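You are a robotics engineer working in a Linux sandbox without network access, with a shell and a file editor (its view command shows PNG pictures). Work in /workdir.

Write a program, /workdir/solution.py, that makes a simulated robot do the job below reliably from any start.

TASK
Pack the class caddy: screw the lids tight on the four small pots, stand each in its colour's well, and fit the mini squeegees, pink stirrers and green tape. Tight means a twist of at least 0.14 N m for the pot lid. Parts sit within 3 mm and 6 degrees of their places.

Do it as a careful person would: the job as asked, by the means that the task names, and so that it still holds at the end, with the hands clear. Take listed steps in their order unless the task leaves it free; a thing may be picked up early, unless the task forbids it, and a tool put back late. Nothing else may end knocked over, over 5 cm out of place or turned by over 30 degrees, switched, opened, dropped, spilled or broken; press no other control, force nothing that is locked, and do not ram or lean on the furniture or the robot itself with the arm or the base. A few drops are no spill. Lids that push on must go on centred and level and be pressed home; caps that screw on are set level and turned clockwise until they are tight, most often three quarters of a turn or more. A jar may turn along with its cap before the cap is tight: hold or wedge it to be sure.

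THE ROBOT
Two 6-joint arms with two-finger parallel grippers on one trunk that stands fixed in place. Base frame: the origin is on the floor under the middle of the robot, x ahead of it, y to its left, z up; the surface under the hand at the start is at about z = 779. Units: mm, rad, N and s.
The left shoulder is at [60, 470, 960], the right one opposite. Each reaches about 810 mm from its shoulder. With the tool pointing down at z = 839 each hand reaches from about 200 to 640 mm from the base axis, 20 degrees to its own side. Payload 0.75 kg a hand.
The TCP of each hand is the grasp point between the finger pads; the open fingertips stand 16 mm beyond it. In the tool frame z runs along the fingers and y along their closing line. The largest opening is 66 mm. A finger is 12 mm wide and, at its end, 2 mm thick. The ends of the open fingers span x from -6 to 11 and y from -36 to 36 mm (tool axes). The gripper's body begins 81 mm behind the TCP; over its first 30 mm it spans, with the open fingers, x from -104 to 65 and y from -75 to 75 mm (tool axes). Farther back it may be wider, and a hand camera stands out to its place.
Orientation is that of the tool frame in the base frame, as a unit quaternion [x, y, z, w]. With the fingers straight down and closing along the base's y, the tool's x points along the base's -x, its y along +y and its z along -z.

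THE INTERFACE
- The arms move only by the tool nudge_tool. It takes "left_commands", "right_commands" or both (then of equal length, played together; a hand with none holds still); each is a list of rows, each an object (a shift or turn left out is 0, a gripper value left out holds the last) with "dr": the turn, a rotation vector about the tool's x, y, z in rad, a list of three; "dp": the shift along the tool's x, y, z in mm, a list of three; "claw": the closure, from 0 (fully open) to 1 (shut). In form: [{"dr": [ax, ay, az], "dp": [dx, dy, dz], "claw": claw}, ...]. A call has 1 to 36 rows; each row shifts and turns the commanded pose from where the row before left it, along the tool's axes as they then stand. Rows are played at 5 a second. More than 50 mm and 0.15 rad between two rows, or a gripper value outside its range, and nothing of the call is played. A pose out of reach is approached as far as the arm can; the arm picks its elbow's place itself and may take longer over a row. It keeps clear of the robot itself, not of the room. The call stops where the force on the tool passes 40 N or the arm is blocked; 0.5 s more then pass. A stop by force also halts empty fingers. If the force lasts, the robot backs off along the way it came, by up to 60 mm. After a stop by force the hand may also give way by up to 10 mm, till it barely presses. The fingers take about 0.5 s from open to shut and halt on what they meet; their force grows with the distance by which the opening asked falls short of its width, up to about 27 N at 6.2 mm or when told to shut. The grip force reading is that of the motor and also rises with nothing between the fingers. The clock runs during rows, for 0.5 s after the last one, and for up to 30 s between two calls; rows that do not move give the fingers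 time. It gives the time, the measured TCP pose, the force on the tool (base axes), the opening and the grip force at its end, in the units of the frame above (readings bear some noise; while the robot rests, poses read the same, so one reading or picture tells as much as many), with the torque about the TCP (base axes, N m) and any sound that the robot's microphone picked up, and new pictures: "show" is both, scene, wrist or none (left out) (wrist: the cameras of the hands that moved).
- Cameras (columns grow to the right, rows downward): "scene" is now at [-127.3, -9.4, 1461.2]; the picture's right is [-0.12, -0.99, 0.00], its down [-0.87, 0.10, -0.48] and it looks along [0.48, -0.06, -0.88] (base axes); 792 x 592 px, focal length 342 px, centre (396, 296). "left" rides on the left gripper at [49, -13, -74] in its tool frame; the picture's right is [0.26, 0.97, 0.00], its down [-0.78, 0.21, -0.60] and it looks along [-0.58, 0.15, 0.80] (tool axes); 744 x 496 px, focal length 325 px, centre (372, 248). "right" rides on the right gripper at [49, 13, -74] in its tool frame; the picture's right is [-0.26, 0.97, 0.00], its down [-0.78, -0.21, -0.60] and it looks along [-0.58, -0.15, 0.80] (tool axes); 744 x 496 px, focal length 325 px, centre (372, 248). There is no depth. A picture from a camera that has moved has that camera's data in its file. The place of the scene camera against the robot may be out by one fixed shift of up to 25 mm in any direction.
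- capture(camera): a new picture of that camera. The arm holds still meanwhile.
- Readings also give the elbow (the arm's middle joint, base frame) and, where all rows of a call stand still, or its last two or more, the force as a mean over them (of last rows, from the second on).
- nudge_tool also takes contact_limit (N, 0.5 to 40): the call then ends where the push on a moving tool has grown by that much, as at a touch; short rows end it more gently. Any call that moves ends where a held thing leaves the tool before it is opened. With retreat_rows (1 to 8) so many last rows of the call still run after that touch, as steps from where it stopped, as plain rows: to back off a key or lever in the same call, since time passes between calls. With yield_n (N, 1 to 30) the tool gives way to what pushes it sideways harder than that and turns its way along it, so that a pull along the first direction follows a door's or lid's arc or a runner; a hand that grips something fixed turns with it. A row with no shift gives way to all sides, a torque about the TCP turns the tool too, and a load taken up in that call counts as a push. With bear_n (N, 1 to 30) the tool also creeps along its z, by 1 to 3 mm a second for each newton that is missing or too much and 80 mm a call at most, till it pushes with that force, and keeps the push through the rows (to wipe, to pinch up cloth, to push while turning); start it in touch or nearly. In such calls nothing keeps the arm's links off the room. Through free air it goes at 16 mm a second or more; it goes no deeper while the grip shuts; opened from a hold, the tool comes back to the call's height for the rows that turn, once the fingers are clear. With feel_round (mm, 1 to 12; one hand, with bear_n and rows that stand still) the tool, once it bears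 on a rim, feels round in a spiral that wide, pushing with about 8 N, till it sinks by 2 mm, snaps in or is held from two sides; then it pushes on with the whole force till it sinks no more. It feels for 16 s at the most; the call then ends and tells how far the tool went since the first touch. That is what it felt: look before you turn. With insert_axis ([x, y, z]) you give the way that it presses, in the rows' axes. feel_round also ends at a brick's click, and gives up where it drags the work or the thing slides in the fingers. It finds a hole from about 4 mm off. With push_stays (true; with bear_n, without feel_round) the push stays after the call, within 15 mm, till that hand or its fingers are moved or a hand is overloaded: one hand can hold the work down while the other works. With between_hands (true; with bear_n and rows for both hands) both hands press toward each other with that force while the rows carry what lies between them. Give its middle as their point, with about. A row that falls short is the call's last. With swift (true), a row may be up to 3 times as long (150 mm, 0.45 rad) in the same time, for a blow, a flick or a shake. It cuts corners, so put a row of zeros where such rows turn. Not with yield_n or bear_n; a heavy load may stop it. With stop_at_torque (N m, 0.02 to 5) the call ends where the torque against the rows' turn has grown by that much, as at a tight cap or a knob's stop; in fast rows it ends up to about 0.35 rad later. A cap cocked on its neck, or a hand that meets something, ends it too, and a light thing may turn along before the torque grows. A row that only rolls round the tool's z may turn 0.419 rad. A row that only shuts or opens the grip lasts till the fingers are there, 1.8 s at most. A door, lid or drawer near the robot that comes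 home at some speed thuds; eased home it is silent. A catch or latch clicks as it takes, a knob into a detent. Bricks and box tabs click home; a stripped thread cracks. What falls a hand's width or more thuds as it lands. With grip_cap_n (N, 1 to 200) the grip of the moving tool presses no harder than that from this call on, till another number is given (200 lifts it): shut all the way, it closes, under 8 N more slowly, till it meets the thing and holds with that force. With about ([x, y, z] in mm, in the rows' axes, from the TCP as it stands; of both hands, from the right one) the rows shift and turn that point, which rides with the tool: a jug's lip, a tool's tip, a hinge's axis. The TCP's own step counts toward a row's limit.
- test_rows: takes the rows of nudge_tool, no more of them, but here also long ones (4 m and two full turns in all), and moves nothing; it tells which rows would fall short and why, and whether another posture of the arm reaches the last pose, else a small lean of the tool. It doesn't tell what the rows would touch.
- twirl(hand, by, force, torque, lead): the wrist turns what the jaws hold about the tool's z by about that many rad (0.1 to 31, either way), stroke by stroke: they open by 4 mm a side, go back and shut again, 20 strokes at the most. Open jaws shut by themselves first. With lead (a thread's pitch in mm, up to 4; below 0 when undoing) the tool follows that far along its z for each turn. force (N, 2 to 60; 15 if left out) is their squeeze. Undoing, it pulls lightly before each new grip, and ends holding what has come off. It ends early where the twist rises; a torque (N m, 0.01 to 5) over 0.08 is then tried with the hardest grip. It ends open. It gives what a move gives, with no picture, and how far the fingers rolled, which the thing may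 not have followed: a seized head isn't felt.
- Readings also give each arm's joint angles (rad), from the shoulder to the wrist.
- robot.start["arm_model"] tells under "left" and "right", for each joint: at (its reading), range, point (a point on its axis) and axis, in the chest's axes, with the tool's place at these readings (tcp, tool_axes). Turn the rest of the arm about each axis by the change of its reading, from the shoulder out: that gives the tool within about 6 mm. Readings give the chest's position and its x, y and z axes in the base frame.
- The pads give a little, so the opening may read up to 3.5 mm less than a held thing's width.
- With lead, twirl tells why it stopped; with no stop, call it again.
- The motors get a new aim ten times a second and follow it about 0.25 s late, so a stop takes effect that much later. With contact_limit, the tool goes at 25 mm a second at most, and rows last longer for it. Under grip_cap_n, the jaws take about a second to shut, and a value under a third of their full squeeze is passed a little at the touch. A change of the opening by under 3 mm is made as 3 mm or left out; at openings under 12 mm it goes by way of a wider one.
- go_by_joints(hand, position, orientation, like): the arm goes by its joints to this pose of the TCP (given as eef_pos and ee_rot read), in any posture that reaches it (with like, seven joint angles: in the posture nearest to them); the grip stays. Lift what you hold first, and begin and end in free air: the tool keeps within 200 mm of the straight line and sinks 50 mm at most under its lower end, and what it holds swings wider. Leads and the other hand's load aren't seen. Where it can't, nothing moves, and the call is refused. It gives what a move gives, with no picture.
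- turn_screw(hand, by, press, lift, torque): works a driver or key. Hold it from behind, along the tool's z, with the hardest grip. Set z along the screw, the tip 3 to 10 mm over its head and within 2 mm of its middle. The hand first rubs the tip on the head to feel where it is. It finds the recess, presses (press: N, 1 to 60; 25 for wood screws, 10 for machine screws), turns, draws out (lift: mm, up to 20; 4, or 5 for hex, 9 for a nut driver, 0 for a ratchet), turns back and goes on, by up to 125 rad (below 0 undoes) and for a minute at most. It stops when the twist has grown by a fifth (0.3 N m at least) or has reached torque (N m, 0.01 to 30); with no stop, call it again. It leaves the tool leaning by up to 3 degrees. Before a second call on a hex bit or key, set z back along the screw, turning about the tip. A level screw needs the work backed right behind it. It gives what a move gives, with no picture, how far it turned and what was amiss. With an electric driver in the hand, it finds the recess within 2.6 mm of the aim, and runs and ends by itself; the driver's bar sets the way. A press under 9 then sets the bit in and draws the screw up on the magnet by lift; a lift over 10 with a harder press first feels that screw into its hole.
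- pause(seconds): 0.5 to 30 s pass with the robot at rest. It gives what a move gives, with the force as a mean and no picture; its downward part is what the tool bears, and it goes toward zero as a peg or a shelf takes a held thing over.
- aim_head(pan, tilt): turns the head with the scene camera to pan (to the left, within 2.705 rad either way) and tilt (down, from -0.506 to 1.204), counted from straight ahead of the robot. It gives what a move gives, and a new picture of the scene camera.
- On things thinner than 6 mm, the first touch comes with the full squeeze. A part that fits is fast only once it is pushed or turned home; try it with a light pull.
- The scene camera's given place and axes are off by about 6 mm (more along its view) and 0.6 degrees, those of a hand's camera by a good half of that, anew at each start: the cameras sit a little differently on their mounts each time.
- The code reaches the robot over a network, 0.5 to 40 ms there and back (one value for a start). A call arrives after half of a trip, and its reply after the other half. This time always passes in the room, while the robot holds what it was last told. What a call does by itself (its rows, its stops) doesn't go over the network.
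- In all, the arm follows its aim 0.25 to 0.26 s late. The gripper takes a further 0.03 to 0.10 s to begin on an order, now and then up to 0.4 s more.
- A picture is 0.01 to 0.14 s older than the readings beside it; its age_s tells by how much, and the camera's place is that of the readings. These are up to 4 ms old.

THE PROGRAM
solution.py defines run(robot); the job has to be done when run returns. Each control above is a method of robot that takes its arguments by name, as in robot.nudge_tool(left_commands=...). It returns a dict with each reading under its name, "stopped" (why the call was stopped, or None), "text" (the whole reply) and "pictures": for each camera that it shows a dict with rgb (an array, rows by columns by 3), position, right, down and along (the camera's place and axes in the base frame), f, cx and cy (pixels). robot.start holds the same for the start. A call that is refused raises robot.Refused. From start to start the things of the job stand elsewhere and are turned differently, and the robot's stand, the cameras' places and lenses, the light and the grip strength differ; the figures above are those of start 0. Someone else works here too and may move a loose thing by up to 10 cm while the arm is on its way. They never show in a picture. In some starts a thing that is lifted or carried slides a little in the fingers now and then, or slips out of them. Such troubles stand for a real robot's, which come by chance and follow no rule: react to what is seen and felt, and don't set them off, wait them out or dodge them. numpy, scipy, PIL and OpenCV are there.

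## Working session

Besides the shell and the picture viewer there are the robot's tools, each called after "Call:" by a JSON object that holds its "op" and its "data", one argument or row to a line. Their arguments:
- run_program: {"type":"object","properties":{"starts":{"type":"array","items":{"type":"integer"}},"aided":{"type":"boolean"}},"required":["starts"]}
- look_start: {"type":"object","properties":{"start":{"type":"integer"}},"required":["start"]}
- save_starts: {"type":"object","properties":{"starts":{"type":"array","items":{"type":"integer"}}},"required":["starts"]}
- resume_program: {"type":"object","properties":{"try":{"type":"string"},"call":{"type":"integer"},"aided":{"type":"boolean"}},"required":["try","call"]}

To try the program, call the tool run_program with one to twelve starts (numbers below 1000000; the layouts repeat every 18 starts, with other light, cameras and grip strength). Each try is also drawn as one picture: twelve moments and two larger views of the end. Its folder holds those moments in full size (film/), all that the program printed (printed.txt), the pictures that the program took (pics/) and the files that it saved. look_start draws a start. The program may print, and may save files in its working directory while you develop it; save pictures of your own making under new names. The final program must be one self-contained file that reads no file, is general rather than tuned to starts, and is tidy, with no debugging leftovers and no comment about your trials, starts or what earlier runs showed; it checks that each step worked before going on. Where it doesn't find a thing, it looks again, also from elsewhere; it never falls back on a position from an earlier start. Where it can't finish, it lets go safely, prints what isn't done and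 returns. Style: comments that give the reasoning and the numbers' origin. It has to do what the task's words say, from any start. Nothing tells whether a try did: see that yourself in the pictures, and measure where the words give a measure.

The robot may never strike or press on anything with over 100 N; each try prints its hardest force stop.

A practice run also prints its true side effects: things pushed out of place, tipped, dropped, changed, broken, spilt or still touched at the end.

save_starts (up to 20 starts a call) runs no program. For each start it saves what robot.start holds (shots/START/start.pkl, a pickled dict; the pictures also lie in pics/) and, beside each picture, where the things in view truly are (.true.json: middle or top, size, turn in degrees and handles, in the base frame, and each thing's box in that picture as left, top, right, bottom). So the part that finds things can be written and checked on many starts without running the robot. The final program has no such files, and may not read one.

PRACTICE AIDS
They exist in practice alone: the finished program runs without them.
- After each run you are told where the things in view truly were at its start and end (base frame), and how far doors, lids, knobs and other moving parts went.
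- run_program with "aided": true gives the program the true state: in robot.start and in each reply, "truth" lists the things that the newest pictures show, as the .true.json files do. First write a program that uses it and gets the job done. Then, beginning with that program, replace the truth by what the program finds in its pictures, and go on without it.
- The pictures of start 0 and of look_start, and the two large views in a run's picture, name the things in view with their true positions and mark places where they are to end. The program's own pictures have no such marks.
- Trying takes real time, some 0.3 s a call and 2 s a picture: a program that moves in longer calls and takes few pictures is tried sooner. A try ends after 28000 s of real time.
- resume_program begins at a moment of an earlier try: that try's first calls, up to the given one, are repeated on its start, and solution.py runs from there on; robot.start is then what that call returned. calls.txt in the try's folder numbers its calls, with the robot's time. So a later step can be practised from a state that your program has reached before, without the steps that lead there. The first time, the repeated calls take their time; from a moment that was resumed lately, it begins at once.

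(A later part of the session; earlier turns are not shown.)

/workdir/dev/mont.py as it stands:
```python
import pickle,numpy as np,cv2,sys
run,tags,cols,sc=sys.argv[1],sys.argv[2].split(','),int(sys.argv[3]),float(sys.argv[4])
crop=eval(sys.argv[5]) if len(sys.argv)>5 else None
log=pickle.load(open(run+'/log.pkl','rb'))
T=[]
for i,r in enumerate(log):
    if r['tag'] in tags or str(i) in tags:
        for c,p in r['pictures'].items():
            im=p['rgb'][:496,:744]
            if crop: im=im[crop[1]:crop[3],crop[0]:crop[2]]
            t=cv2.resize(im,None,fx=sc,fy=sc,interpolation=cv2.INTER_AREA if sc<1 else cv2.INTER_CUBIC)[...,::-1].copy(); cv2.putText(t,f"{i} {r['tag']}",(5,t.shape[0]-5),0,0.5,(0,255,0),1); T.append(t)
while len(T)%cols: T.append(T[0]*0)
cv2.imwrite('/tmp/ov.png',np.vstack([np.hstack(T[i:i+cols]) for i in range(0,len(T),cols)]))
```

Call:
{"op": "run_program", "data": {
  "starts": [334,335,336,338,339,340,341,342,343,344,345,346]
}}

```text
start 334: the program ran to its end; ended at 1164 s after 822 calls; force stops 0; side effects: none; picture: runs/059_start334/film.png
truly, at the start (base frame, mm): class caddy middle [530.0, 41.0, 800.0], turned -89.0 degrees; red paste pot middle [581.0, 291.0, 797.0], turned -41.0 degrees; yellow paste pot middle [428.0, 221.0, 797.0], turned 174.0 degrees; white paste pot middle [362.0, 304.0, 797.0], turned 106.0 degrees; blue paste pot middle [355.0, 211.0, 797.0], turned 72.0 degrees; mini squeegee middle [512.0, -176.0, 810.0], turned -103.0 degrees; paddle stirrer middle [500.0, -231.0, 826.0], turned -103.0 degrees; mini squeegee middle [561.0, -187.0, 810.0], turned -103.0 degrees; paddle stirrer middle [548.0, -242.0, 826.0], turned -103.0 degrees; green tape roll middle [410.0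, 117.0, 786.0], turned 145.0 degrees; pot lid middle [337.0, 76.0, 785.0], turned -77.0 degrees; pot lid middle [494.0, 288.0, 785.0], turned 105.0 degrees; pot lid middle [393.0, -21.0, 785.0], turned 25.0 degrees; pot lid middle [381.0, -187.0, 785.0], turned -39.0 degrees; drying block middle [531.0, -204.0, 793.0], turned -103.0 degrees
truly, at the end (base frame, mm): class caddy middle [511.0, 46.0, 800.0], turned -88.0 degrees; red paste pot middle [481.0, 134.0, 804.0], turned 59.0 degrees; yellow paste pot middle [483.0, 75.0, 804.0], turned 28.0 degrees; white paste pot middle [485.0, 14.0, 804.0], turned -158.0 degrees; blue paste pot middle [487.0, -46.0, 804.0], turned -41.0 degrees; mini squeegee middle [547.0, 142.0, 812.0], turned -88.0 degrees; paddle stirrer middle [553.0, -20.0, 828.0], turned -88.0 degrees; mini squeegee middle [548.0, 92.0, 812.0], turned -88.0 degrees; paddle stirrer middle [553.0, -56.0, 828.0], turned -88.0 degrees; green tape roll middle [550.0, 32.0, 808.0], turned 42.0 degrees; pot lid middle [481.0, 134.0, 819.0], turned 101.0 degrees; pot lid middle [483.0, 75.0, 819.0], turned 60.0 degrees; pot lid middle [485.0, 14.0, 819.0], turned 172.0 degrees; pot lid middle [487.0, -46.0, 819.0], turned -89.0 degrees; drying block middle [532.0, -205.0, 793.0], turned -103.0 degrees
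fit a squeegee at -95 mm: the right arm does not reach there
fit a squeegee at -95 mm: no grip takes the squeegee to its place
fit a squeegee at -95 mm: the squeegee does not sit right
fit a stirrer at +68 mm: the stirrer would not go into its place
inspect the caddy: not everything sits right

start 335: the program ran to its end; ended at 946 s after 645 calls; force stops 0; side effects: none; picture: runs/059_start335/film.png
truly, at the start (base frame, mm): class caddy middle [508.0, -56.0, 800.0], turned -89.0 degrees; red paste pot middle [387.0, 106.0, 797.0], turned -45.0 degrees; yellow paste pot middle [334.0, 179.0, 797.0], turned 7.0 degrees; white paste pot middle [574.0, 158.0, 797.0], turned -138.0 degrees; blue paste pot middle [501.0, 131.0, 797.0], turned -98.0 degrees; mini squeegee middle [475.0, -245.0, 810.0], turned -87.0 degrees; paddle stirrer middle [478.0, -302.0, 826.0], turned -87.0 degrees; mini squeegee middle [525.0, -242.0, 810.0], turned -87.0 degrees; paddle stirrer middle [528.0, -299.0, 826.0], turned -87.0 degrees; green tape roll middle [407.0, -264.0, 786.0], turned 94.0 degrees; pot lid middle [435.0, 200.0, 785.0], turned 89.0 degrees; pot lid middle [403.0, 7.0, 785.0], turned 91.0 degrees; pot lid middle [388.0, -93.0, 785.0], turned -70.0 degrees; pot lid middle [448.0, -401.0, 785.0], turned -50.0 degrees; drying block middle [501.0, -267.0, 793.0], turned -87.0 degrees
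truly, at the end (base frame, mm): class caddy middle [508.0, -56.0, 800.0], turned -89.0 degrees; red paste pot middle [480.0, 34.0, 804.0], turned 68.0 degrees; yellow paste pot middle [481.0, -27.0, 804.0], turned 112.0 degrees; white paste pot middle [480.0, -86.0, 804.0], turned -2.0 degrees; blue paste pot middle [482.0, -146.0, 804.0], turned -4.0 degrees; mini squeegee middle [545.0, 40.0, 812.0], turned -89.0 degrees; paddle stirrer middle [549.0, -158.0, 828.0], turned 91.0 degrees; mini squeegee middle [545.0, -11.0, 812.0], turned -89.0 degrees; paddle stirrer middle [548.0, -123.0, 828.0], turned -89.0 degrees; green tape roll middle [546.0, -71.0, 808.0], turned -26.0 degrees; pot lid middle [480.0, 34.0, 819.0], turned -54.0 degrees; pot lid middle [481.0, -27.0, 819.0], turned -128.0 degrees; pot lid middle [480.0, -86.0, 819.0], turned 102.0 degrees; pot lid middle [482.0, -146.0, 819.0], turned -78.0 degrees; drying block middle [501.0, -265.0, 793.0], turned -87.0 degrees
fit a squeegee at -95 mm: the squeegee does not sit right
fit a stirrer at +103 mm: the stirrer does not sit right

start 336: the program ran to its end; ended at 835 s after 627 calls; force stops 0; side effects: none; picture: runs/059_start336/film.png
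truly, at the start (base frame, mm): class caddy middle [489.0, -127.0, 800.0], turned -83.0 degrees; red paste pot middle [366.0, 144.0, 797.0], turned 43.0 degrees; yellow paste pot middle [538.0, 63.0, 797.0], turned 13.0 degrees; white paste pot middle [303.0, 53.0, 797.0], turned -28.0 degrees; blue paste pot middle [392.0, 60.0, 797.0], turned -62.0 degrees; mini squeegee middle [462.0, -330.0, 810.0], turned -88.0 degrees; paddle stirrer middle [464.0, -387.0, 826.0], turned -88.0 degrees; mini squeegee middle [512.0, -328.0, 810.0], turned -88.0 degrees; paddle stirrer middle [514.0, -385.0, 826.0], turned -88.0 degrees; green tape roll middle [352.0, -407.0, 786.0], turned -163.0 degrees; pot lid middle [362.0, -85.0, 785.0], turned 1.0 degrees; pot lid middle [289.0, -73.0, 785.0], turned -9.0 degrees; pot lid middle [359.0, -169.0, 785.0], turned -63.0 degrees; pot lid middle [319.0, -285.0, 785.0], turned -107.0 degrees; drying block middle [488.0, -353.0, 793.0], turned -88.0 degrees
truly, at the end (base frame, mm): class caddy middle [489.0, -127.0, 800.0], turned -83.0 degrees; red paste pot middle [452.0, -41.0, 804.0], turned 107.0 degrees; yellow paste pot middle [458.0, -100.0, 804.0], turned 51.0 degrees; white paste pot middle [465.0, -159.0, 804.0], turned 63.0 degrees; blue paste pot middle [472.0, -219.0, 804.0], turned 48.0 degrees; mini squeegee middle [516.0, -28.0, 812.0], turned -83.0 degrees; paddle stirrer middle [538.0, -226.0, 828.0], turned -83.0 degrees; mini squeegee middle [522.0, -78.0, 812.0], turned -83.0 degrees; paddle stirrer middle [535.0, -190.0, 828.0], turned -83.0 degrees; green tape roll middle [528.0, -139.0, 808.0], turned 113.0 degrees; pot lid middle [452.0, -41.0, 819.0], turned -135.0 degrees; pot lid middle [458.0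, -100.0, 819.0], turned 78.0 degrees; pot lid middle [472.0, -219.0, 819.0], turned 42.0 degrees; pot lid middle [465.0, -159.0, 819.0], turned 45.0 degrees; drying block middle [487.0, -355.0, 793.0], turned -88.0 degrees

start 338: the program ran to its end; ended at 938 s after 646 calls; force stops 0; side effects: none; picture: runs/059_start338/film.png
truly, at the start (base frame, mm): class caddy middle [470.0, -17.0, 800.0], turned -96.0 degrees; red paste pot middle [425.0, 160.0, 797.0], turned -110.0 degrees; yellow paste pot middle [570.0, 244.0, 797.0], turned -107.0 degrees; white paste pot middle [410.0, 246.0, 797.0], turned 159.0 degrees; blue paste pot middle [565.0, 166.0, 797.0], turned -52.0 degrees; mini squeegee middle [509.0, -194.0, 810.0], turned -96.0 degrees; paddle stirrer middle [503.0, -250.0, 826.0], turned -96.0 degrees; mini squeegee middle [559.0, -199.0, 810.0], turned -96.0 degrees; paddle stirrer middle [553.0, -256.0, 826.0], turned -96.0 degrees; green tape roll middle [459.0, -348.0, 786.0], turned -153.0 degrees; pot lid middle [328.0, 78.0, 785.0], turned -56.0 degrees; pot lid middle [348.0, 169.0, 785.0], turned -135.0 degrees; pot lid middle [402.0, -198.0, 785.0], turned -129.0 degrees; pot lid middle [346.0, -4.0, 785.0], turned -82.0 degrees; drying block middle [532.0, -220.0, 793.0], turned -96.0 degrees
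truly, at the end (base frame, mm): class caddy middle [470.0, -17.0, 800.0], turned -96.0 degrees; red paste pot middle [453.0, 75.0, 804.0], turned 1.0 degrees; yellow paste pot middle [446.0, 16.0, 804.0], turned -27.0 degrees; white paste pot middle [439.0, -44.0, 804.0], turned 76.0 degrees; blue paste pot middle [432.0, -103.0, 804.0], turned 111.0 degrees; mini squeegee middle [519.0, 73.0, 812.0], turned -96.0 degrees; paddle stirrer middle [497.0, -123.0, 828.0], turned 84.0 degrees; mini squeegee middle [513.0, 23.0, 812.0], turned -96.0 degrees; paddle stirrer middle [501.0, -89.0, 828.0], turned -96.0 degrees; green tape roll middle [506.0, -36.0, 808.0], turned 35.0 degrees; pot lid middle [446.0, 16.0, 819.0], turned 96.0 degrees; pot lid middle [439.0, -44.0, 819.0], turned -131.0 degrees; pot lid middle [432.0, -103.0, 819.0], turned -98.0 degrees; pot lid middle [453.0, 75.0, 819.0], turned 69.0 degrees; drying block middle [530.0, -220.0, 793.0], turned -97.0 degrees
fit a squeegee at -95 mm: the squeegee does not sit right
fit a stirrer at +103 mm: the stirrer does not sit right

start 339: the program ran to its end; ended at 993 s after 698 calls; force stops 0; side effects: none; picture: runs/059_start339/film.png
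truly, at the start (base frame, mm): class caddy middle [526.0, -11.0, 800.0], turned -91.0 degrees; red paste pot middle [454.0, 163.0, 797.0], turned -20.0 degrees; yellow paste pot middle [474.0, 242.0, 797.0], turned 145.0 degrees; white paste pot middle [365.0, 197.0, 797.0], turned -124.0 degrees; blue paste pot middle [580.0, 168.0, 797.0], turned -72.0 degrees; mini squeegee middle [470.0, -199.0, 810.0], turned -94.0 degrees; paddle stirrer middle [466.0, -256.0, 826.0], turned -94.0 degrees; mini squeegee middle [520.0, -203.0, 810.0], turned -94.0 degrees; paddle stirrer middle [516.0, -260.0, 826.0], turned -94.0 degrees; green tape roll middle [379.0, -246.0, 786.0], turned 89.0 degrees; pot lid middle [354.0, 8.0, 785.0], turned 11.0 degrees; pot lid middle [380.0, -169.0, 785.0], turned 17.0 degrees; pot lid middle [362.0, -84.0, 785.0], turned -102.0 degrees; pot lid middle [427.0, -336.0, 785.0], turned -143.0 degrees; drying block middle [493.0, -225.0, 793.0], turned -94.0 degrees
truly, at the end (base frame, mm): class caddy middle [526.0, -11.0, 800.0], turned -91.0 degrees; red paste pot middle [501.0, 80.0, 804.0], turned 92.0 degrees; yellow paste pot middle [498.0, 19.0, 804.0], turned -38.0 degrees; white paste pot middle [498.0, -41.0, 804.0], turned -164.0 degrees; blue paste pot middle [497.0, -100.0, 804.0], turned -2.0 degrees; mini squeegee middle [565.0, 84.0, 812.0], turned -90.0 degrees; paddle stirrer middle [562.0, -114.0, 828.0], turned -91.0 degrees; mini squeegee middle [566.0, 34.0, 812.0], turned -91.0 degrees; paddle stirrer middle [563.0, -79.0, 829.0], turned -93.0 degrees; green tape roll middle [564.0, -27.0, 808.0], turned -167.0 degrees; pot lid middle [501.0, 80.0, 819.0], turned -85.0 degrees; pot lid middle [497.0, -100.0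, 819.0], turned -112.0 degrees; pot lid middle [498.0, 19.0, 819.0], turned -154.0 degrees; pot lid middle [498.0, -41.0, 819.0], turned -16.0 degrees; drying block middle [491.0, -225.0, 793.0], turned -94.0 degrees
shut the yellow pot for packing: the left hand missed the lid
fit a white pot at +30 mm: the left hand stopped short of the white pot

start 340: the program ran to its end; ended at 943 s after 655 calls; force stops 0; side effects: none; picture: runs/059_start340/film.png
truly, at the start (base frame, mm): class caddy middle [476.0, 79.0, 800.0], turned -83.0 degrees; red paste pot middle [370.0, 267.0, 797.0], turned -97.0 degrees; yellow paste pot middle [482.0, 339.0, 797.0], turned 164.0 degrees; white paste pot middle [301.0, 188.0, 797.0], turned -140.0 degrees; blue paste pot middle [498.0, 262.0, 797.0], turned -72.0 degrees; mini squeegee middle [422.0, -102.0, 810.0], turned -86.0 degrees; paddle stirrer middle [425.0, -159.0, 826.0], turned -86.0 degrees; mini squeegee middle [472.0, -99.0, 810.0], turned -86.0 degrees; paddle stirrer middle [475.0, -155.0, 826.0], turned -86.0 degrees; green tape roll middle [458.0, -229.0, 786.0], turned 61.0 degrees; pot lid middle [345.0, 340.0, 785.0], turned 126.0 degrees; pot lid middle [303.0, 43.0, 785.0], turned -97.0 degrees; pot lid middle [350.0, -88.0, 785.0], turned -67.0 degrees; pot lid middle [332.0, -169.0, 785.0], turned 175.0 degrees; drying block middle [448.0, -124.0, 793.0], turned -86.0 degrees
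truly, at the end (base frame, mm): class caddy middle [441.0, 76.0, 800.0], turned -83.0 degrees; red paste pot middle [402.0, 161.0, 804.0], turned 44.0 degrees; yellow paste pot middle [408.0, 102.0, 804.0], turned -131.0 degrees; white paste pot middle [416.0, 42.0, 804.0], turned 55.0 degrees; blue paste pot middle [424.0, -18.0, 804.0], turned -28.0 degrees; mini squeegee middle [465.0, 174.0, 812.0], turned -83.0 degrees; paddle stirrer middle [492.0, -21.0, 828.0], turned -83.0 degrees; mini squeegee middle [473.0, 125.0, 812.0], turned -83.0 degrees; paddle stirrer middle [487.0, 14.0, 828.0], turned -79.0 degrees; green tape roll middle [480.0, 65.0, 808.0], turned 113.0 degrees; pot lid middle [408.0, 102.0, 819.0], turned -84.0 degrees; pot lid middle [402.0, 161.0, 819.0], turned -169.0 degrees; pot lid middle [416.0, 42.0, 819.0], turned -44.0 degrees; pot lid middle [424.0, -18.0, 819.0], turned -62.0 degrees; drying block middle [449.0, -125.0, 793.0], turned -85.0 degrees
shut the white pot for packing: stopped in row 1 (left hand): the held thing left the tool; the commanded pose is now the measured one

start 341: the program ran to its end; ended at 1006 s after 662 calls; force stops 0; side effects: none; picture: runs/059_start341/film.png
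truly, at the start (base frame, mm): class caddy middle [520.0, 21.0, 800.0], turned -92.0 degrees; red paste pot middle [427.0, 199.0, 797.0], turned -115.0 degrees; yellow paste pot middle [411.0, 269.0, 797.0], turned 97.0 degrees; white paste pot middle [558.0, 289.0, 797.0], turned 140.0 degrees; blue paste pot middle [591.0, 192.0, 797.0], turned 87.0 degrees; mini squeegee middle [471.0, -199.0, 810.0], turned -88.0 degrees; paddle stirrer middle [473.0, -256.0, 826.0], turned -88.0 degrees; mini squeegee middle [521.0, -197.0, 810.0], turned -88.0 degrees; paddle stirrer middle [523.0, -254.0, 826.0], turned -88.0 degrees; green tape roll middle [358.0, -304.0, 786.0], turned 122.0 degrees; pot lid middle [338.0, 171.0, 785.0], turned 105.0 degrees; pot lid middle [322.0, 278.0, 785.0], turned -67.0 degrees; pot lid middle [363.0, -48.0, 785.0], turned -76.0 degrees; pot lid middle [379.0, 71.0, 785.0], turned 151.0 degrees; drying block middle [497.0, -222.0, 793.0], turned -88.0 degrees
truly, at the end (base frame, mm): class caddy middle [488.0, 25.0, 800.0], turned -91.0 degrees; red paste pot middle [462.0, 116.0, 804.0], turned 5.0 degrees; yellow paste pot middle [460.0, 55.0, 804.0], turned 137.0 degrees; white paste pot middle [460.0, -4.0, 804.0], turned -166.0 degrees; blue paste pot middle [459.0, -64.0, 804.0], turned -145.0 degrees; mini squeegee middle [527.0, 119.0, 812.0], turned -91.0 degrees; paddle stirrer middle [524.0, -79.0, 828.0], turned -93.0 degrees; mini squeegee middle [527.0, 70.0, 812.0], turned -91.0 degrees; paddle stirrer middle [525.0, -43.0, 828.0], turned -93.0 degrees; green tape roll middle [526.0, 9.0, 808.0], turned -134.0 degrees; pot lid middle [460.0, 55.0, 819.0], turned -125.0 degrees; pot lid middle [460.0, -4.0,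 819.0], turned 75.0 degrees; pot lid middle [459.0, -64.0, 819.0], turned 51.0 degrees; pot lid middle [462.0, 116.0, 819.0], turned -49.0 degrees; drying block middle [497.0, -223.0, 793.0], turned -88.0 degrees
inspect the caddy: not everything sits right
inspect the caddy: not everything sits right
fit a squeegee at -45 mm: the squeegee does not sit right

start 342: the program ran to its end; ended at 968 s after 652 calls; force stops 0; side effects: none; picture: runs/059_start342/film.png
truly, at the start (base frame, mm): class caddy middle [438.0, 44.0, 800.0], turned -97.0 degrees; red paste pot middle [280.0, 167.0, 797.0], turned 171.0 degrees; yellow paste pot middle [415.0, 285.0, 797.0], turned -96.0 degrees; white paste pot middle [312.0, 288.0, 797.0], turned -155.0 degrees; blue paste pot middle [489.0, 253.0, 797.0], turned -1.0 degrees; mini squeegee middle [400.0, -193.0, 810.0], turned -100.0 degrees; paddle stirrer middle [390.0, -249.0, 826.0], turned -100.0 degrees; mini squeegee middle [449.0, -202.0, 810.0], turned -100.0 degrees; paddle stirrer middle [439.0, -258.0, 826.0], turned -100.0 degrees; green tape roll middle [266.0, -225.0, 786.0], turned -122.0 degrees; pot lid middle [281.0, 90.0, 785.0], turned -164.0 degrees; pot lid middle [219.0, -5.0, 785.0], turned -126.0 degrees; pot lid middle [235.0, 234.0, 785.0], turned 173.0 degrees; pot lid middle [279.0, -95.0, 785.0], turned -61.0 degrees; drying block middle [421.0, -221.0, 793.0], turned -100.0 degrees; backing sheet middle [672.0, 110.0, 779.0], its own corners [[522.0, 340.0, 779.0], [522.0, -120.0, 779.0], [822.0, -120.0, 779.0], [822.0, 340.0, 779.0]], 100% lying open
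truly, at the end (base frame, mm): class caddy middle [438.0, 44.0, 800.0], turned -96.0 degrees; red paste pot middle [421.0, 137.0, 804.0], turned -105.0 degrees; yellow paste pot middle [414.0, 77.0, 804.0], turned 23.0 degrees; white paste pot middle [407.0, 18.0, 804.0], turned -93.0 degrees; blue paste pot middle [401.0, -43.0, 804.0], turned 70.0 degrees; mini squeegee middle [487.0, 134.0, 812.0], turned -97.0 degrees; paddle stirrer middle [465.0, -62.0, 828.0], turned 84.0 degrees; mini squeegee middle [482.0, 85.0, 812.0], turned 83.0 degrees; paddle stirrer middle [468.0, -28.0, 828.0], turned -97.0 degrees; green tape roll middle [475.0, 24.0, 808.0], turned 82.0 degrees; pot lid middle [414.0, 77.0, 819.0], turned 23.0 degrees; pot lid middle [421.0, 137.0, 819.0], turned 8.0 degrees; pot lid middle [407.0, 18.0, 819.0], turned -64.0 degrees; pot lid middle [401.0, -43.0, 819.0], turned 107.0 degrees; drying block middle [421.0, -222.0, 793.0], turned -100.0 degrees; screen transfer middle [703.0, -450.0, 789.0], its own corners [[556.0, -221.0, 789.0], [556.0, -678.0, 789.0], [850.0, -678.0, 789.0], [850.0, -221.0, 789.0]], 99% lying open
fit a yellow pot at -30 mm: stopped in row 5 (left hand): the held thing left the tool; the commanded pose is now the measured one
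fit a squeegee at -95 mm: the squeegee does not sit right
fit a squeegee at -45 mm: the squeegee does not sit right

start 343: the program ran to its end; ended at 843 s after 609 calls; force stops 0; side effects: none; picture: runs/059_start343/film.png
truly, at the start (base frame, mm): class caddy middle [465.0, -65.0, 800.0], turned -90.0 degrees; red paste pot middle [334.0, 108.0, 797.0], turned -61.0 degrees; yellow paste pot middle [480.0, 191.0, 797.0], turned -166.0 degrees; white paste pot middle [347.0, 184.0, 797.0], turned 91.0 degrees; blue paste pot middle [461.0, 118.0, 797.0], turned -71.0 degrees; mini squeegee middle [383.0, -259.0, 810.0], turned -94.0 degrees; paddle stirrer middle [379.0, -316.0, 826.0], turned -94.0 degrees; mini squeegee middle [433.0, -263.0, 810.0], turned -94.0 degrees; paddle stirrer middle [428.0, -320.0, 826.0], turned -94.0 degrees; green tape roll middle [547.0, -300.0, 787.0], turned 97.0 degrees; pot lid middle [315.0, 6.0, 785.0], turned 123.0 degrees; pot lid middle [331.0, -160.0, 785.0], turned -115.0 degrees; pot lid middle [305.0, -301.0, 785.0], turned 82.0 degrees; pot lid middle [449.0, -395.0, 785.0], turned -136.0 degrees; drying block middle [406.0, -285.0, 793.0], turned -94.0 degrees
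truly, at the end (base frame, mm): class caddy middle [465.0, -65.0, 800.0], turned -90.0 degrees; red paste pot middle [438.0, 26.0, 804.0], turned 144.0 degrees; yellow paste pot middle [437.0, -34.0, 804.0], turned -81.0 degrees; white paste pot middle [437.0, -95.0, 804.0], turned -15.0 degrees; blue paste pot middle [437.0, -154.0, 804.0], turned 117.0 degrees; mini squeegee middle [502.0, 30.0, 812.0], turned -90.0 degrees; paddle stirrer middle [503.0, -133.0, 828.0], turned -91.0 degrees; mini squeegee middle [504.0, -19.0, 812.0], turned 91.0 degrees; paddle stirrer middle [504.0, -168.0, 828.0], turned -90.0 degrees; green tape roll middle [503.0, -80.0, 808.0], turned 26.0 degrees; pot lid middle [438.0, 26.0, 819.0], turned 12.0 degrees; pot lid middle [437.0, -34.0, 819.0], turned 44.0 degrees; pot lid middle [437.0, -154.0, 819.0], turned 151.0 degrees; pot lid middle [437.0, -95.0, 819.0], turned -93.0 degrees; drying block middle [406.0, -282.0, 793.0], turned -95.0 degrees

start 344: the program ran to its end; ended at 1078 s after 794 calls; force stops 0; side effects: none; picture: runs/059_start344/film.png
truly, at the start (base frame, mm): class caddy middle [540.0, 20.0, 800.0], turned -85.0 degrees; red paste pot middle [421.0, 46.0, 797.0], turned -177.0 degrees; yellow paste pot middle [583.0, 302.0, 797.0], turned -30.0 degrees; white paste pot middle [436.0, 270.0, 797.0], turned 74.0 degrees; blue paste pot middle [546.0, 225.0, 797.0], turned -104.0 degrees; mini squeegee middle [485.0, -153.0, 810.0], turned -90.0 degrees; paddle stirrer middle [485.0, -210.0, 826.0], turned -90.0 degrees; mini squeegee middle [535.0, -153.0, 810.0], turned -90.0 degrees; paddle stirrer middle [535.0, -210.0, 826.0], turned -90.0 degrees; green tape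 roll middle [462.0, -286.0, 786.0], turned -60.0 degrees; pot lid middle [323.0, 81.0, 785.0], turned -29.0 degrees; pot lid middle [407.0, 192.0, 785.0], turned -20.0 degrees; pot lid middle [369.0, -44.0, 785.0], turned -91.0 degrees; pot lid middle [367.0, -207.0, 785.0], turned 177.0 degrees; drying block middle [510.0, -177.0, 793.0], turned -90.0 degrees
truly, at the end (base frame, mm): class caddy middle [524.0, 22.0, 800.0], turned -85.0 degrees; red paste pot middle [489.0, 109.0, 804.0], turned -83.0 degrees; yellow paste pot middle [493.0, 49.0, 804.0], turned -166.0 degrees; white paste pot middle [499.0, -10.0, 804.0], turned 179.0 degrees; blue paste pot middle [506.0, -70.0, 804.0], turned 30.0 degrees; mini squeegee middle [554.0, 120.0, 812.0], turned -85.0 degrees; paddle stirrer middle [572.0, -77.0, 828.0], turned -85.0 degrees; mini squeegee middle [559.0, 70.0, 812.0], turned -85.0 degrees; paddle stirrer middle [569.0, -42.0, 828.0], turned -85.0 degrees; green tape roll middle [564.0, 10.0, 808.0], turned 170.0 degrees; pot lid middle [489.0, 109.0, 819.0], turned 109.0 degrees; pot lid middle [493.0, 49.0, 819.0], turned -51.0 degrees; pot lid middle [499.0, -10.0, 819.0], turned 58.0 degrees; pot lid middle [506.0, -70.0, 819.0], turned 163.0 degrees; drying block middle [510.0, -179.0, 793.0], turned -90.0 degrees
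inspect the caddy: not everything sits right
fit a stirrer at +68 mm: the stirrer does not sit right

start 345: the program ran to its end; ended at 986 s after 693 calls; force stops 0; side effects: none; picture: runs/059_start345/film.png
truly, at the start (base frame, mm): class caddy middle [516.0, -109.0, 800.0], turned -92.0 degrees; red paste pot middle [375.0, 94.0, 797.0], turned 67.0 degrees; yellow paste pot middle [576.0, 150.0, 797.0], turned -179.0 degrees; white paste pot middle [456.0, 140.0, 797.0], turned -111.0 degrees; blue paste pot middle [574.0, 75.0, 797.0], turned -58.0 degrees; mini squeegee middle [490.0, -292.0, 810.0], turned -83.0 degrees; paddle stirrer middle [497.0, -349.0, 826.0], turned -83.0 degrees; mini squeegee middle [540.0, -286.0, 810.0], turned -83.0 degrees; paddle stirrer middle [547.0, -343.0, 826.0], turned -83.0 degrees; green tape roll middle [387.0, -446.0, 786.0], turned -124.0 degrees; pot lid middle [371.0, -26.0, 785.0], turned 10.0 degrees; pot lid middle [383.0, -99.0, 785.0], turned 10.0 degrees; pot lid middle [372.0, -173.0, 785.0], turned -22.0 degrees; pot lid middle [369.0, -287.0, 785.0], turned -110.0 degrees; drying block middle [518.0, -313.0, 793.0], turned -83.0 degrees
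truly, at the end (base frame, mm): class caddy middle [516.0, -109.0, 800.0], turned -92.0 degrees; red paste pot middle [490.0, -19.0, 804.0], turned 169.0 degrees; yellow paste pot middle [490.0, -78.0, 804.0], turned -20.0 degrees; white paste pot middle [487.0, -138.0, 804.0], turned 72.0 degrees; blue paste pot middle [486.0, -198.0, 804.0], turned 3.0 degrees; mini squeegee middle [557.0, -16.0, 812.0], turned -94.0 degrees; paddle stirrer middle [553.0, -178.0, 828.0], turned -91.0 degrees; mini squeegee middle [555.0, -65.0, 812.0], turned -91.0 degrees; paddle stirrer middle [551.0, -214.0, 828.0], turned 89.0 degrees; green tape roll middle [554.0, -126.0, 808.0], turned 101.0 degrees; pot lid middle [490.0, -19.0, 819.0], turned -106.0 degrees; pot lid middle [490.0, -78.0, 819.0], turned 18.0 degrees; pot lid middle [487.0, -138.0, 819.0], turned -47.0 degrees; pot lid middle [486.0, -198.0, 819.0], turned 0.0 degrees; drying block middle [517.0, -314.0, 793.0], turned -83.0 degrees
fit a squeegee at -45 mm: the squeegee does not sit right
fit a stirrer at +103 mm: the stirrer does not sit right

start 346: the program ran to its end; ended at 988 s after 680 calls; force stops 0; side effects: none; picture: runs/059_start346/film.png
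truly, at the start (base frame, mm): class caddy middle [533.0, -71.0, 800.0], turned -100.0 degrees; red paste pot middle [384.0, -208.0, 797.0], turned 99.0 degrees; yellow paste pot middle [564.0, 141.0, 797.0], turned 117.0 degrees; white paste pot middle [394.0, 190.0, 797.0], turned 161.0 degrees; blue paste pot middle [388.0, 106.0, 797.0], turned -32.0 degrees; mini squeegee middle [490.0, -262.0, 810.0], turned -94.0 degrees; paddle stirrer middle [487.0, -319.0, 826.0], turned -94.0 degrees; mini squeegee middle [540.0, -265.0, 810.0], turned -94.0 degrees; paddle stirrer middle [537.0, -322.0, 826.0], turned -94.0 degrees; green tape roll middle [416.0, -302.0, 786.0], turned -116.0 degrees; pot lid middle [392.0, 11.0, 785.0], turned -66.0 degrees; pot lid middle [337.0, -108.0, 785.0], turned -168.0 degrees; pot lid middle [406.0, -105.0, 785.0], turned 79.0 degrees; pot lid middle [402.0, -438.0, 785.0], turned 20.0 degrees; drying block middle [514.0, -288.0, 793.0], turned -94.0 degrees
truly, at the end (base frame, mm): class caddy middle [533.0, -71.0, 800.0], turned -100.0 degrees; red paste pot middle [522.0, 22.0, 804.0], turned -58.0 degrees; yellow paste pot middle [512.0, -36.0, 804.0], turned -170.0 degrees; white paste pot middle [500.0, -95.0, 804.0], turned -142.0 degrees; blue paste pot middle [491.0, -154.0, 804.0], turned 88.0 degrees; mini squeegee middle [587.0, 16.0, 812.0], turned -100.0 degrees; paddle stirrer middle [552.0, -179.0, 828.0], turned 79.0 degrees; mini squeegee middle [579.0, -34.0, 812.0], turned -100.0 degrees; paddle stirrer middle [558.0, -145.0, 828.0], turned -101.0 degrees; green tape roll middle [568.0, -92.0, 808.0], turned 114.0 degrees; pot lid middle [512.0, -36.0, 819.0], turned 143.0 degrees; pot lid middle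 [522.0, 22.0, 819.0], turned 130.0 degrees; pot lid middle [500.0, -95.0, 819.0], turned -118.0 degrees; pot lid middle [491.0, -154.0, 819.0], turned -78.0 degrees; drying block middle [516.0, -287.0, 793.0], turned -94.0 degrees
shut the blue pot for packing: the lid is not where it was seen
fit a squeegee at -95 mm: the squeegee does not sit right
fit a squeegee at -45 mm: the squeegee does not sit right
```

```bash
cd /workdir; cat /tmp/off.py; cat <<'EOF' | python3 /tmp/off.py
334: 511 46 -88 481 134 483 75 485 14 487 -46 547 142 -88 553 -20 -88 548 92 -88 553 -56 -88 550 32
335: 508 -56 -89 480 34 481 -27 480 -86 482 -146 545 40 -89 549 -158 91 545 -11 -89 548 -123 -89 546 -71
336: 489 -127 -83 452 -41 458 -100 465 -159 472 -219 516 -28 -83 538 -226 -83 522 -78 -83 535 -190 -83 528 -139
338: 470 -17 -96 453 75 446 16 439 -44 432 -103 519 73 -96 497 -123 84 513 23 -96 501 -89 -96 506 -36
339: 526 -11 -91 501 80 498 19 498 -41 497 -100 565 84 -90 562 -114 -91 566 34 -91 563 -79 -93 564 -27
340: 441 76 -83 402 161 408 102 416 42 424 -18 465 174 -83 492 -21 -83 473 125 -83 487 14 -79 480 65
341: 488 25 -91 462 116 460 55 460 -4 459 -64 527 119 -91 524 -79 -93 527 70 -91 525 -43 -93 526 9
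342: 438 44 -96 421 137 414 77 407 18 401 -43 487 134 -97 465 -62 84 482 85 83 468 -28 -97 475 24
343: 465 -65 -90 438 26 437 -34 437 -95 437 -154 502 30 -90 503 -133 -91 504 -19 91 504 -168 -90 503 -80
344: 524 22 -85 489 109 493 49 499 -10 506 -70 554 120 -85 572 -77 -85 559 70 -85 569 -42 -85 564 10
345: 516 -109 -92 490 -19 490 -78 487 -138 486 -198 557 -16 -94 553 -178 -91 555 -65 -91 551 -214 89 554 -126
346: 533 -71 -100 522 22 512 -36 500 -95 491 -154 587 16 -100 552 -179 79 579 -34 -100 558 -145 -101 568 -92
EOF
for s in 340 342; do grep -n "left the tool" runs/059_start$s/calls.txt | cut -c1-250; done
```

```text
# offsets of the true end state from the seats; stdin: lines "start: caddy x y yaw | kind x y z [yaw] ..."
import sys,re,numpy as np
SEATS={'red':[(-90,-28)],'yellow':[(-30,-28)],'white':[(30,-28)],'blue':[(90,-28)],'sq':[(-95,38),(-45,38)],'st':[(68,38),(103,38)],'tape':[(15,38)]}
for line in sys.stdin:
    if not line.strip(): continue
    name,rest=line.split(':');v=list(map(float,rest.split()))
    c=np.array(v[:2]);yaw=v[2];v=v[3:]
    P=[];Y=[]
    for k in('red','yellow','white','blue','sq','st','sq','st','tape'):
        P.append((k,np.array(v[:2])));v=v[2:]
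        if k in('sq','st'): Y.append((v[0]-yaw+90)%180-90);v=v[1:]
    best=None
    for a in yaw+np.linspace(-.5,.5,11):   # the caddy's turn is told to a whole degree only
        r=np.radians(a);R=np.array([[np.cos(r),np.sin(r)],[-np.sin(r),np.cos(r)]])
        d=[min(np.linalg.norm(R@(p-c)-s) for s in SEATS[k]) for k,p in P]
        if best is None or np.sum(np.square(d))<np.sum(np.square(best)): best=d
    print(name,'worst offset %.1f mm (%s)'%(max(best),P[int(np.argmax(best))][0]),'worst turn %d deg'%max(map(abs,Y)))
334 worst offset 1.8 mm (st) worst turn 0 deg
335 worst offset 1.6 mm (yellow) worst turn 0 deg
336 worst offset 1.5 mm (tape) worst turn 0 deg
338 worst offset 1.0 mm (red) worst turn 0 deg
339 worst offset 1.5 mm (red) worst turn 2 deg
340 worst offset 1.8 mm (sq) worst turn 4 deg
341 worst offset 0.8 mm (red) worst turn 2 deg
342 worst offset 1.3 mm (sq) worst turn 1 deg
343 worst offset 1.4 mm (red) worst turn 1 deg
344 worst offset 1.6 mm (blue) worst turn 0 deg
345 worst offset 1.2 mm (yellow) worst turn 2 deg
346 worst offset 1.7 mm (blue) worst turn 1 deg
```

View /workdir/runs/059_start340/film.png

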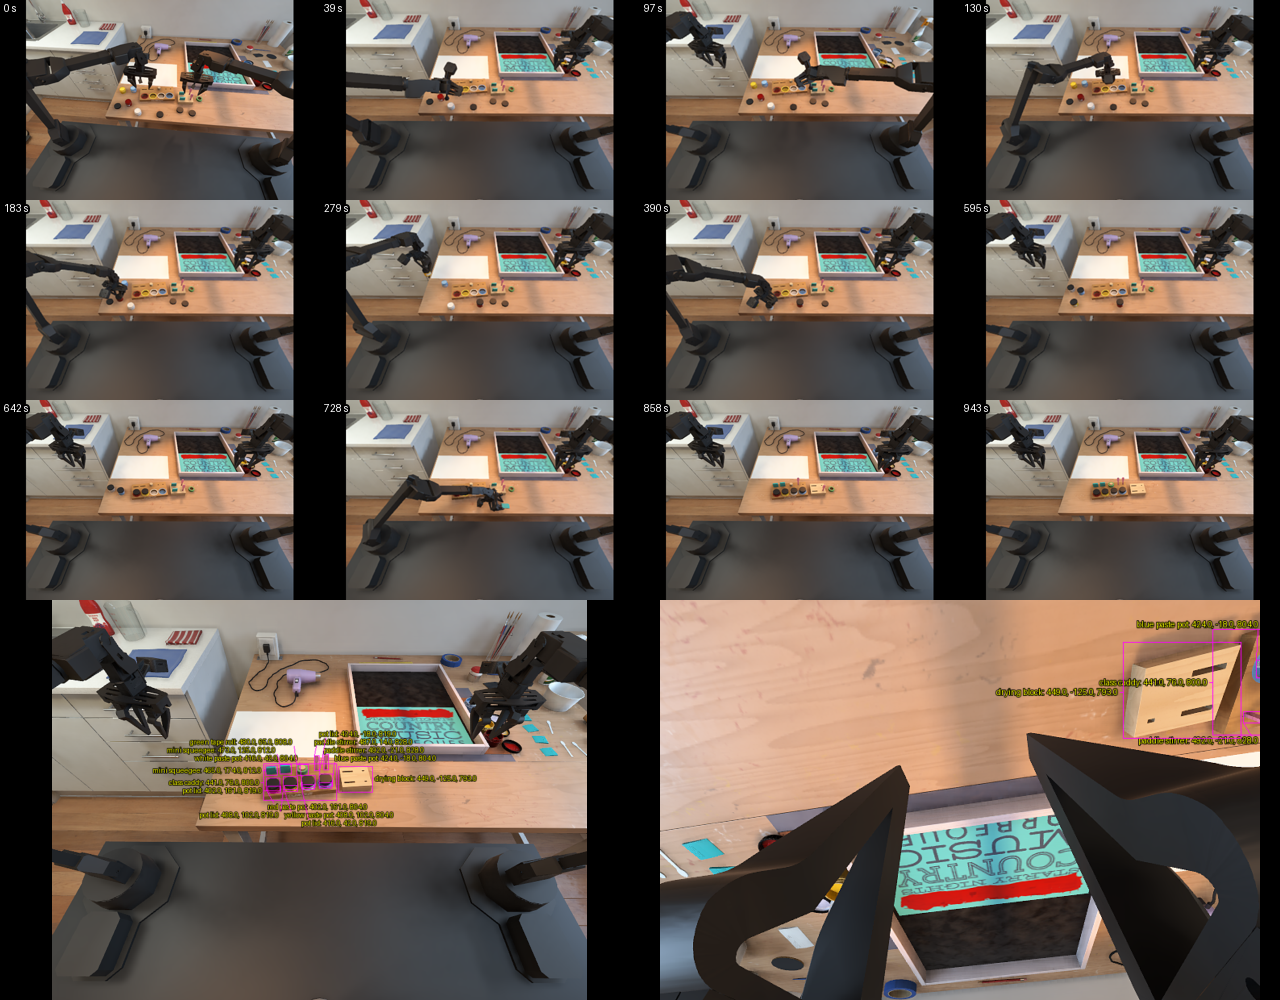

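```bash
cd /workdir; python3 - <<'EOF'
import glob,cv2,numpy as np
T=[]
for s in [334,335,336,338,339,340,341,342,343,344,345,346]:
    ps=sorted(p for p in glob.glob(f'runs/059_start{s}/pics/*.png') if 'scene' not in p)[-2:]
    for p in ps:
        im=cv2.imread(p)[0:250,122:622];im=cv2.resize(im,(460,230),interpolation=cv2.INTER_AREA)
        cv2.putText(im,str(s),(3,16),0,0.6,(255,255,255),2);T.append(im)
cv2.imwrite('/tmp/ov.png',np.vstack([np.hstack(T[i:i+4]) for i in range(0,24,4)]))
EOF
head -5 runs/059_start340/calls.txt | cut -c1-200; grep -n -i -E "stop|left the" runs/059_start340/calls.txt | head -5 | cut -c1-200;  grep -n -i -E "stop|left the" runs/059_start342/calls.txt | head -5| cut -c1-200; ls runs/059_start340/pics | head -8
```

```text
1 0.8 s go_by_joints
2 1.5 s go_by_joints
3 3.6 s nudge_tool
4 5.9 s nudge_tool
5 7.0 s aim_head
000_left.json
000_left.png
000_right.json
000_right.png
000_scene.json
000_scene.png
006_scene.json
006_scene.png
```

View /tmp/ov.png

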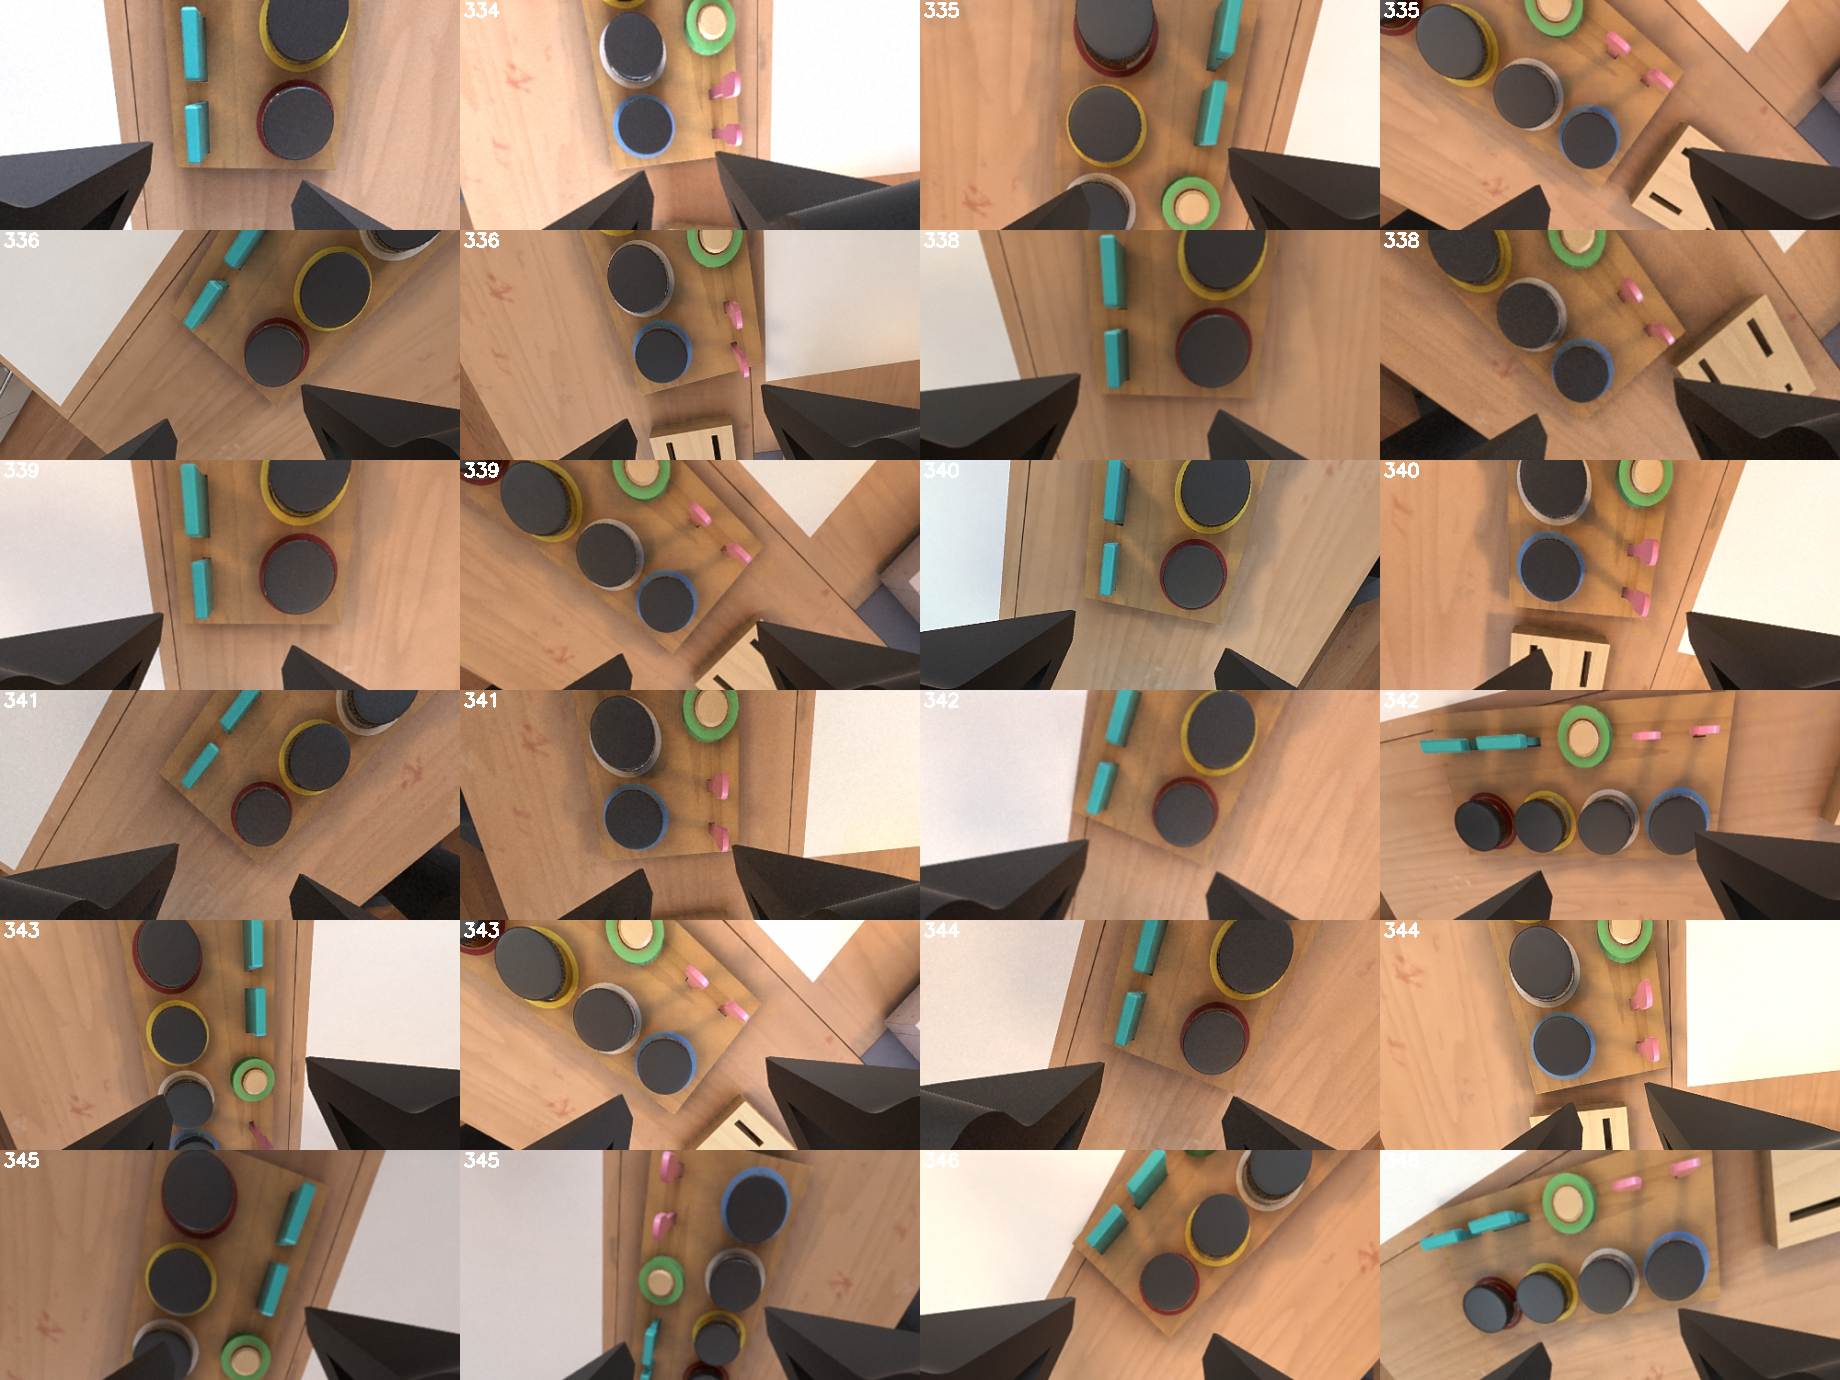

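```bash
cd /workdir; for s in 340 342; do echo $s; awk '$4=="aim_head"{printf "%s(%s) ",$1,$2}' runs/059_start$s/calls.txt; echo; done; ls runs/059_start340/pics/*.png | sed 's/.*\///' | tr '\n' ' ' | cut -c1-1500; cat /tmp/mont.py
```

```text
340
5(7.0) 67(120.3) 68(121.3) 81(144.8) 135(233.4) 193(324.5) 254(410.4) 297(481.0) 377(595.6) 397(618.0) 419(641.7) 440(666.1) 463(691.2) 505(749.3) 556(830.6) 584(858.1) 611(883.9) 649(929.2) 
342
5(7.8) 60(111.5) 61(112.6) 62(116.5) 162(262.0) 216(349.4) 271(437.1) 339(541.4) 359(565.6) 377(588.5) 400(627.2) 421(652.7) 445(680.0) 494(746.7) 509(764.5) 562(839.6) 580(864.2) 603(888.6) 624(918.4) 646(949.9) 
000_left.png 000_right.png 000_scene.png 006_scene.png 008_left.png 014_left.png 019_left.png 024_left.png 029_left.png 034_left.png 038_left.png 043_left.png 047_right.png 052_right.png 057_right.png 062_right.png 065_right.png 071_right.png 076_right.png 081_right.png 083_scene.png 084_scene.png 088_left.png 099_scene.png 102_left.png 113_left.png 132_left.png 153_left.png 161_scene.png 164_left.png 173_left.png 194_left.png 214_left.png 224_scene.png 227_left.png 239_left.png 250_left.png 261_left.png 288_scene.png 290_left.png 293_left.png 301_left.png 323_left.png 333_scene.png 336_right.png 345_right.png 356_left.png 364_left.png 384_left.png 406_left.png 417_scene.png 420_left.png 427_left.png 431_left.png 435_left.png 437_scene.png 440_left.png 449_left.png 453_left.png 457_left.png 459_scene.png 462_left.png 470_left.png 474_left.png 478_left.png 480_scene.png 483_left.png 493_left.png 497_left.png 501_left.png 503_scene.png 507_right.png 516_right.png 525_left.png 535_left.png 539_left.png 544_left.png 546_scene.png 550_right.png 562_right.png 573_left.png 576_left.png 587_left.png 591_left.png 596_left.png 598_scene.png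 601_right.png 610_right.png 615_right.png 619_right.png 624_right.png 626_scene.png 629_right.png 637_right.png 642_right.png 646_right.png 651_right.png 653_scene.png 656_right.png 664_right.png 673_left.png 681_left.png 685_left.png 689_left.png 691_scene.png 693_left.png 696_right.png 
import sys,cv2,numpy as np,glob
run=sys.argv[1];sc=float(sys.argv[2]);cols=int(sys.argv[3])
T=[]
for n in sys.argv[4:]:
    f=glob.glob('/workdir/runs/%s/pics/%03d_*.png'%(run,int(n)))[0]
    im=cv2.imread(f)
    if 'scene' in f: im=cv2.resize(im[150:417,200:600],(744,496),interpolation=cv2.INTER_CUBIC)
    im=cv2.resize(im,None,fx=sc,fy=sc,interpolation=cv2.INTER_AREA);cv2.putText(im,f.split('/')[-1],(3,14),0,0.5,(255,255,255));T.append(im)
while len(T)%cols: T.append(T[0]*0)
cv2.imwrite('/tmp/ov.png',np.vstack([np.hstack(T[i:i+cols]) for i in range(0,len(T),cols)]))
```

```bash
cd /workdir; python3 /tmp/mont.py 059_start340 0.5 5 224 227 239 250 261 288 290 293 301 323 333 336 345 356 364; cp /tmp/ov.png /tmp/ov1.png; sed -n 190,300p runs/059_start340/calls.txt | awk '{printf "%s:%s:%s ",$1,$2,substr($4,1,4)}'
```

```text
190:318.1:nudg 191:319.6:nudg 192:323.5:nudg 193:324.5:aim_ 194:326.7:nudg 195:332.9:nudg 196:332.9:capt 197:334.0:nudg 198:334.9:nudg 199:335.7:nudg 200:336.4:nudg 201:337.1:nudg 202:338.2:nudg 203:338.9:nudg 204:340.0:nudg 205:343.7:nudg 206:344.6:nudg 207:344.6:capt 208:345.4:nudg 209:346.1:nudg 210:346.9:nudg 211:347.6:nudg 212:348.3:nudg 213:349.0:nudg 214:349.9:nudg 215:351.4:nudg 216:352.6:nudg 217:355.2:nudg 218:355.2:capt 219:356.3:nudg 220:357.2:nudg 221:358.0:nudg 222:359.6:nudg 223:360.3:nudg 224:361.3:nudg 225:369.1:nudg 226:369.9:nudg 227:370.6:nudg 228:370.6:capt 229:371.9:nudg 230:373.0:nudg 231:373.7:nudg 232:374.4:nudg 233:375.1:nudg 234:379.1:nudg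 235:379.8:nudg 236:380.7:nudg 237:384.6:nudg 238:386.2:nudg 239:390.1:nudg 240:390.9:nudg 241:392.0:nudg 242:395.9:nudg 243:397.5:nudg 244:398.3:nudg 245:399.4:nudg 246:400.1:nudg 247:400.9:go_b 248:401.6:nudg 249:402.3:nudg 250:403.2:nudg 251:404.7:nudg 252:405.4:go_b 253:409.4:nudg 254:410.4:aim_ 255:420.7:nudg 256:420.7:capt 257:424.6:nudg 258:426.1:nudg 259:426.1:capt 260:427.6:nudg 261:428.5:nudg 262:429.6:nudg 263:430.4:nudg 264:431.2:nudg 265:435.6:nudg 266:435.6:capt 267:436.4:nudg 268:437.3:nudg 269:438.2:nudg 270:439.2:nudg 271:440.1:nudg 272:446.2:nudg 273:447.5:nudg 274:448.8:nudg 275:449.6:nudg 276:450.3:nudg 277:451.9:nudg 278:452.8:nudg 279:453.7:nudg 280:454.6:nudg 281:455.5:nudg 282:456.2:nudg 283:457.4:nudg 284:459.1:nudg 285:465.2:nudg 286:468.4:nudg 287:468.4:capt 288:469.2:nudg 289:469.9:nudg 290:470.6:nudg 291:471.4:nudg 292:472.1:nudg 293:472.8:nudg 294:473.9:nudg 295:475.4:nudg 296:480.0:nudg 297:481.0:aim_ 298:482.8:nudg 299:485.7:nudg 300:485.7:capt 
```

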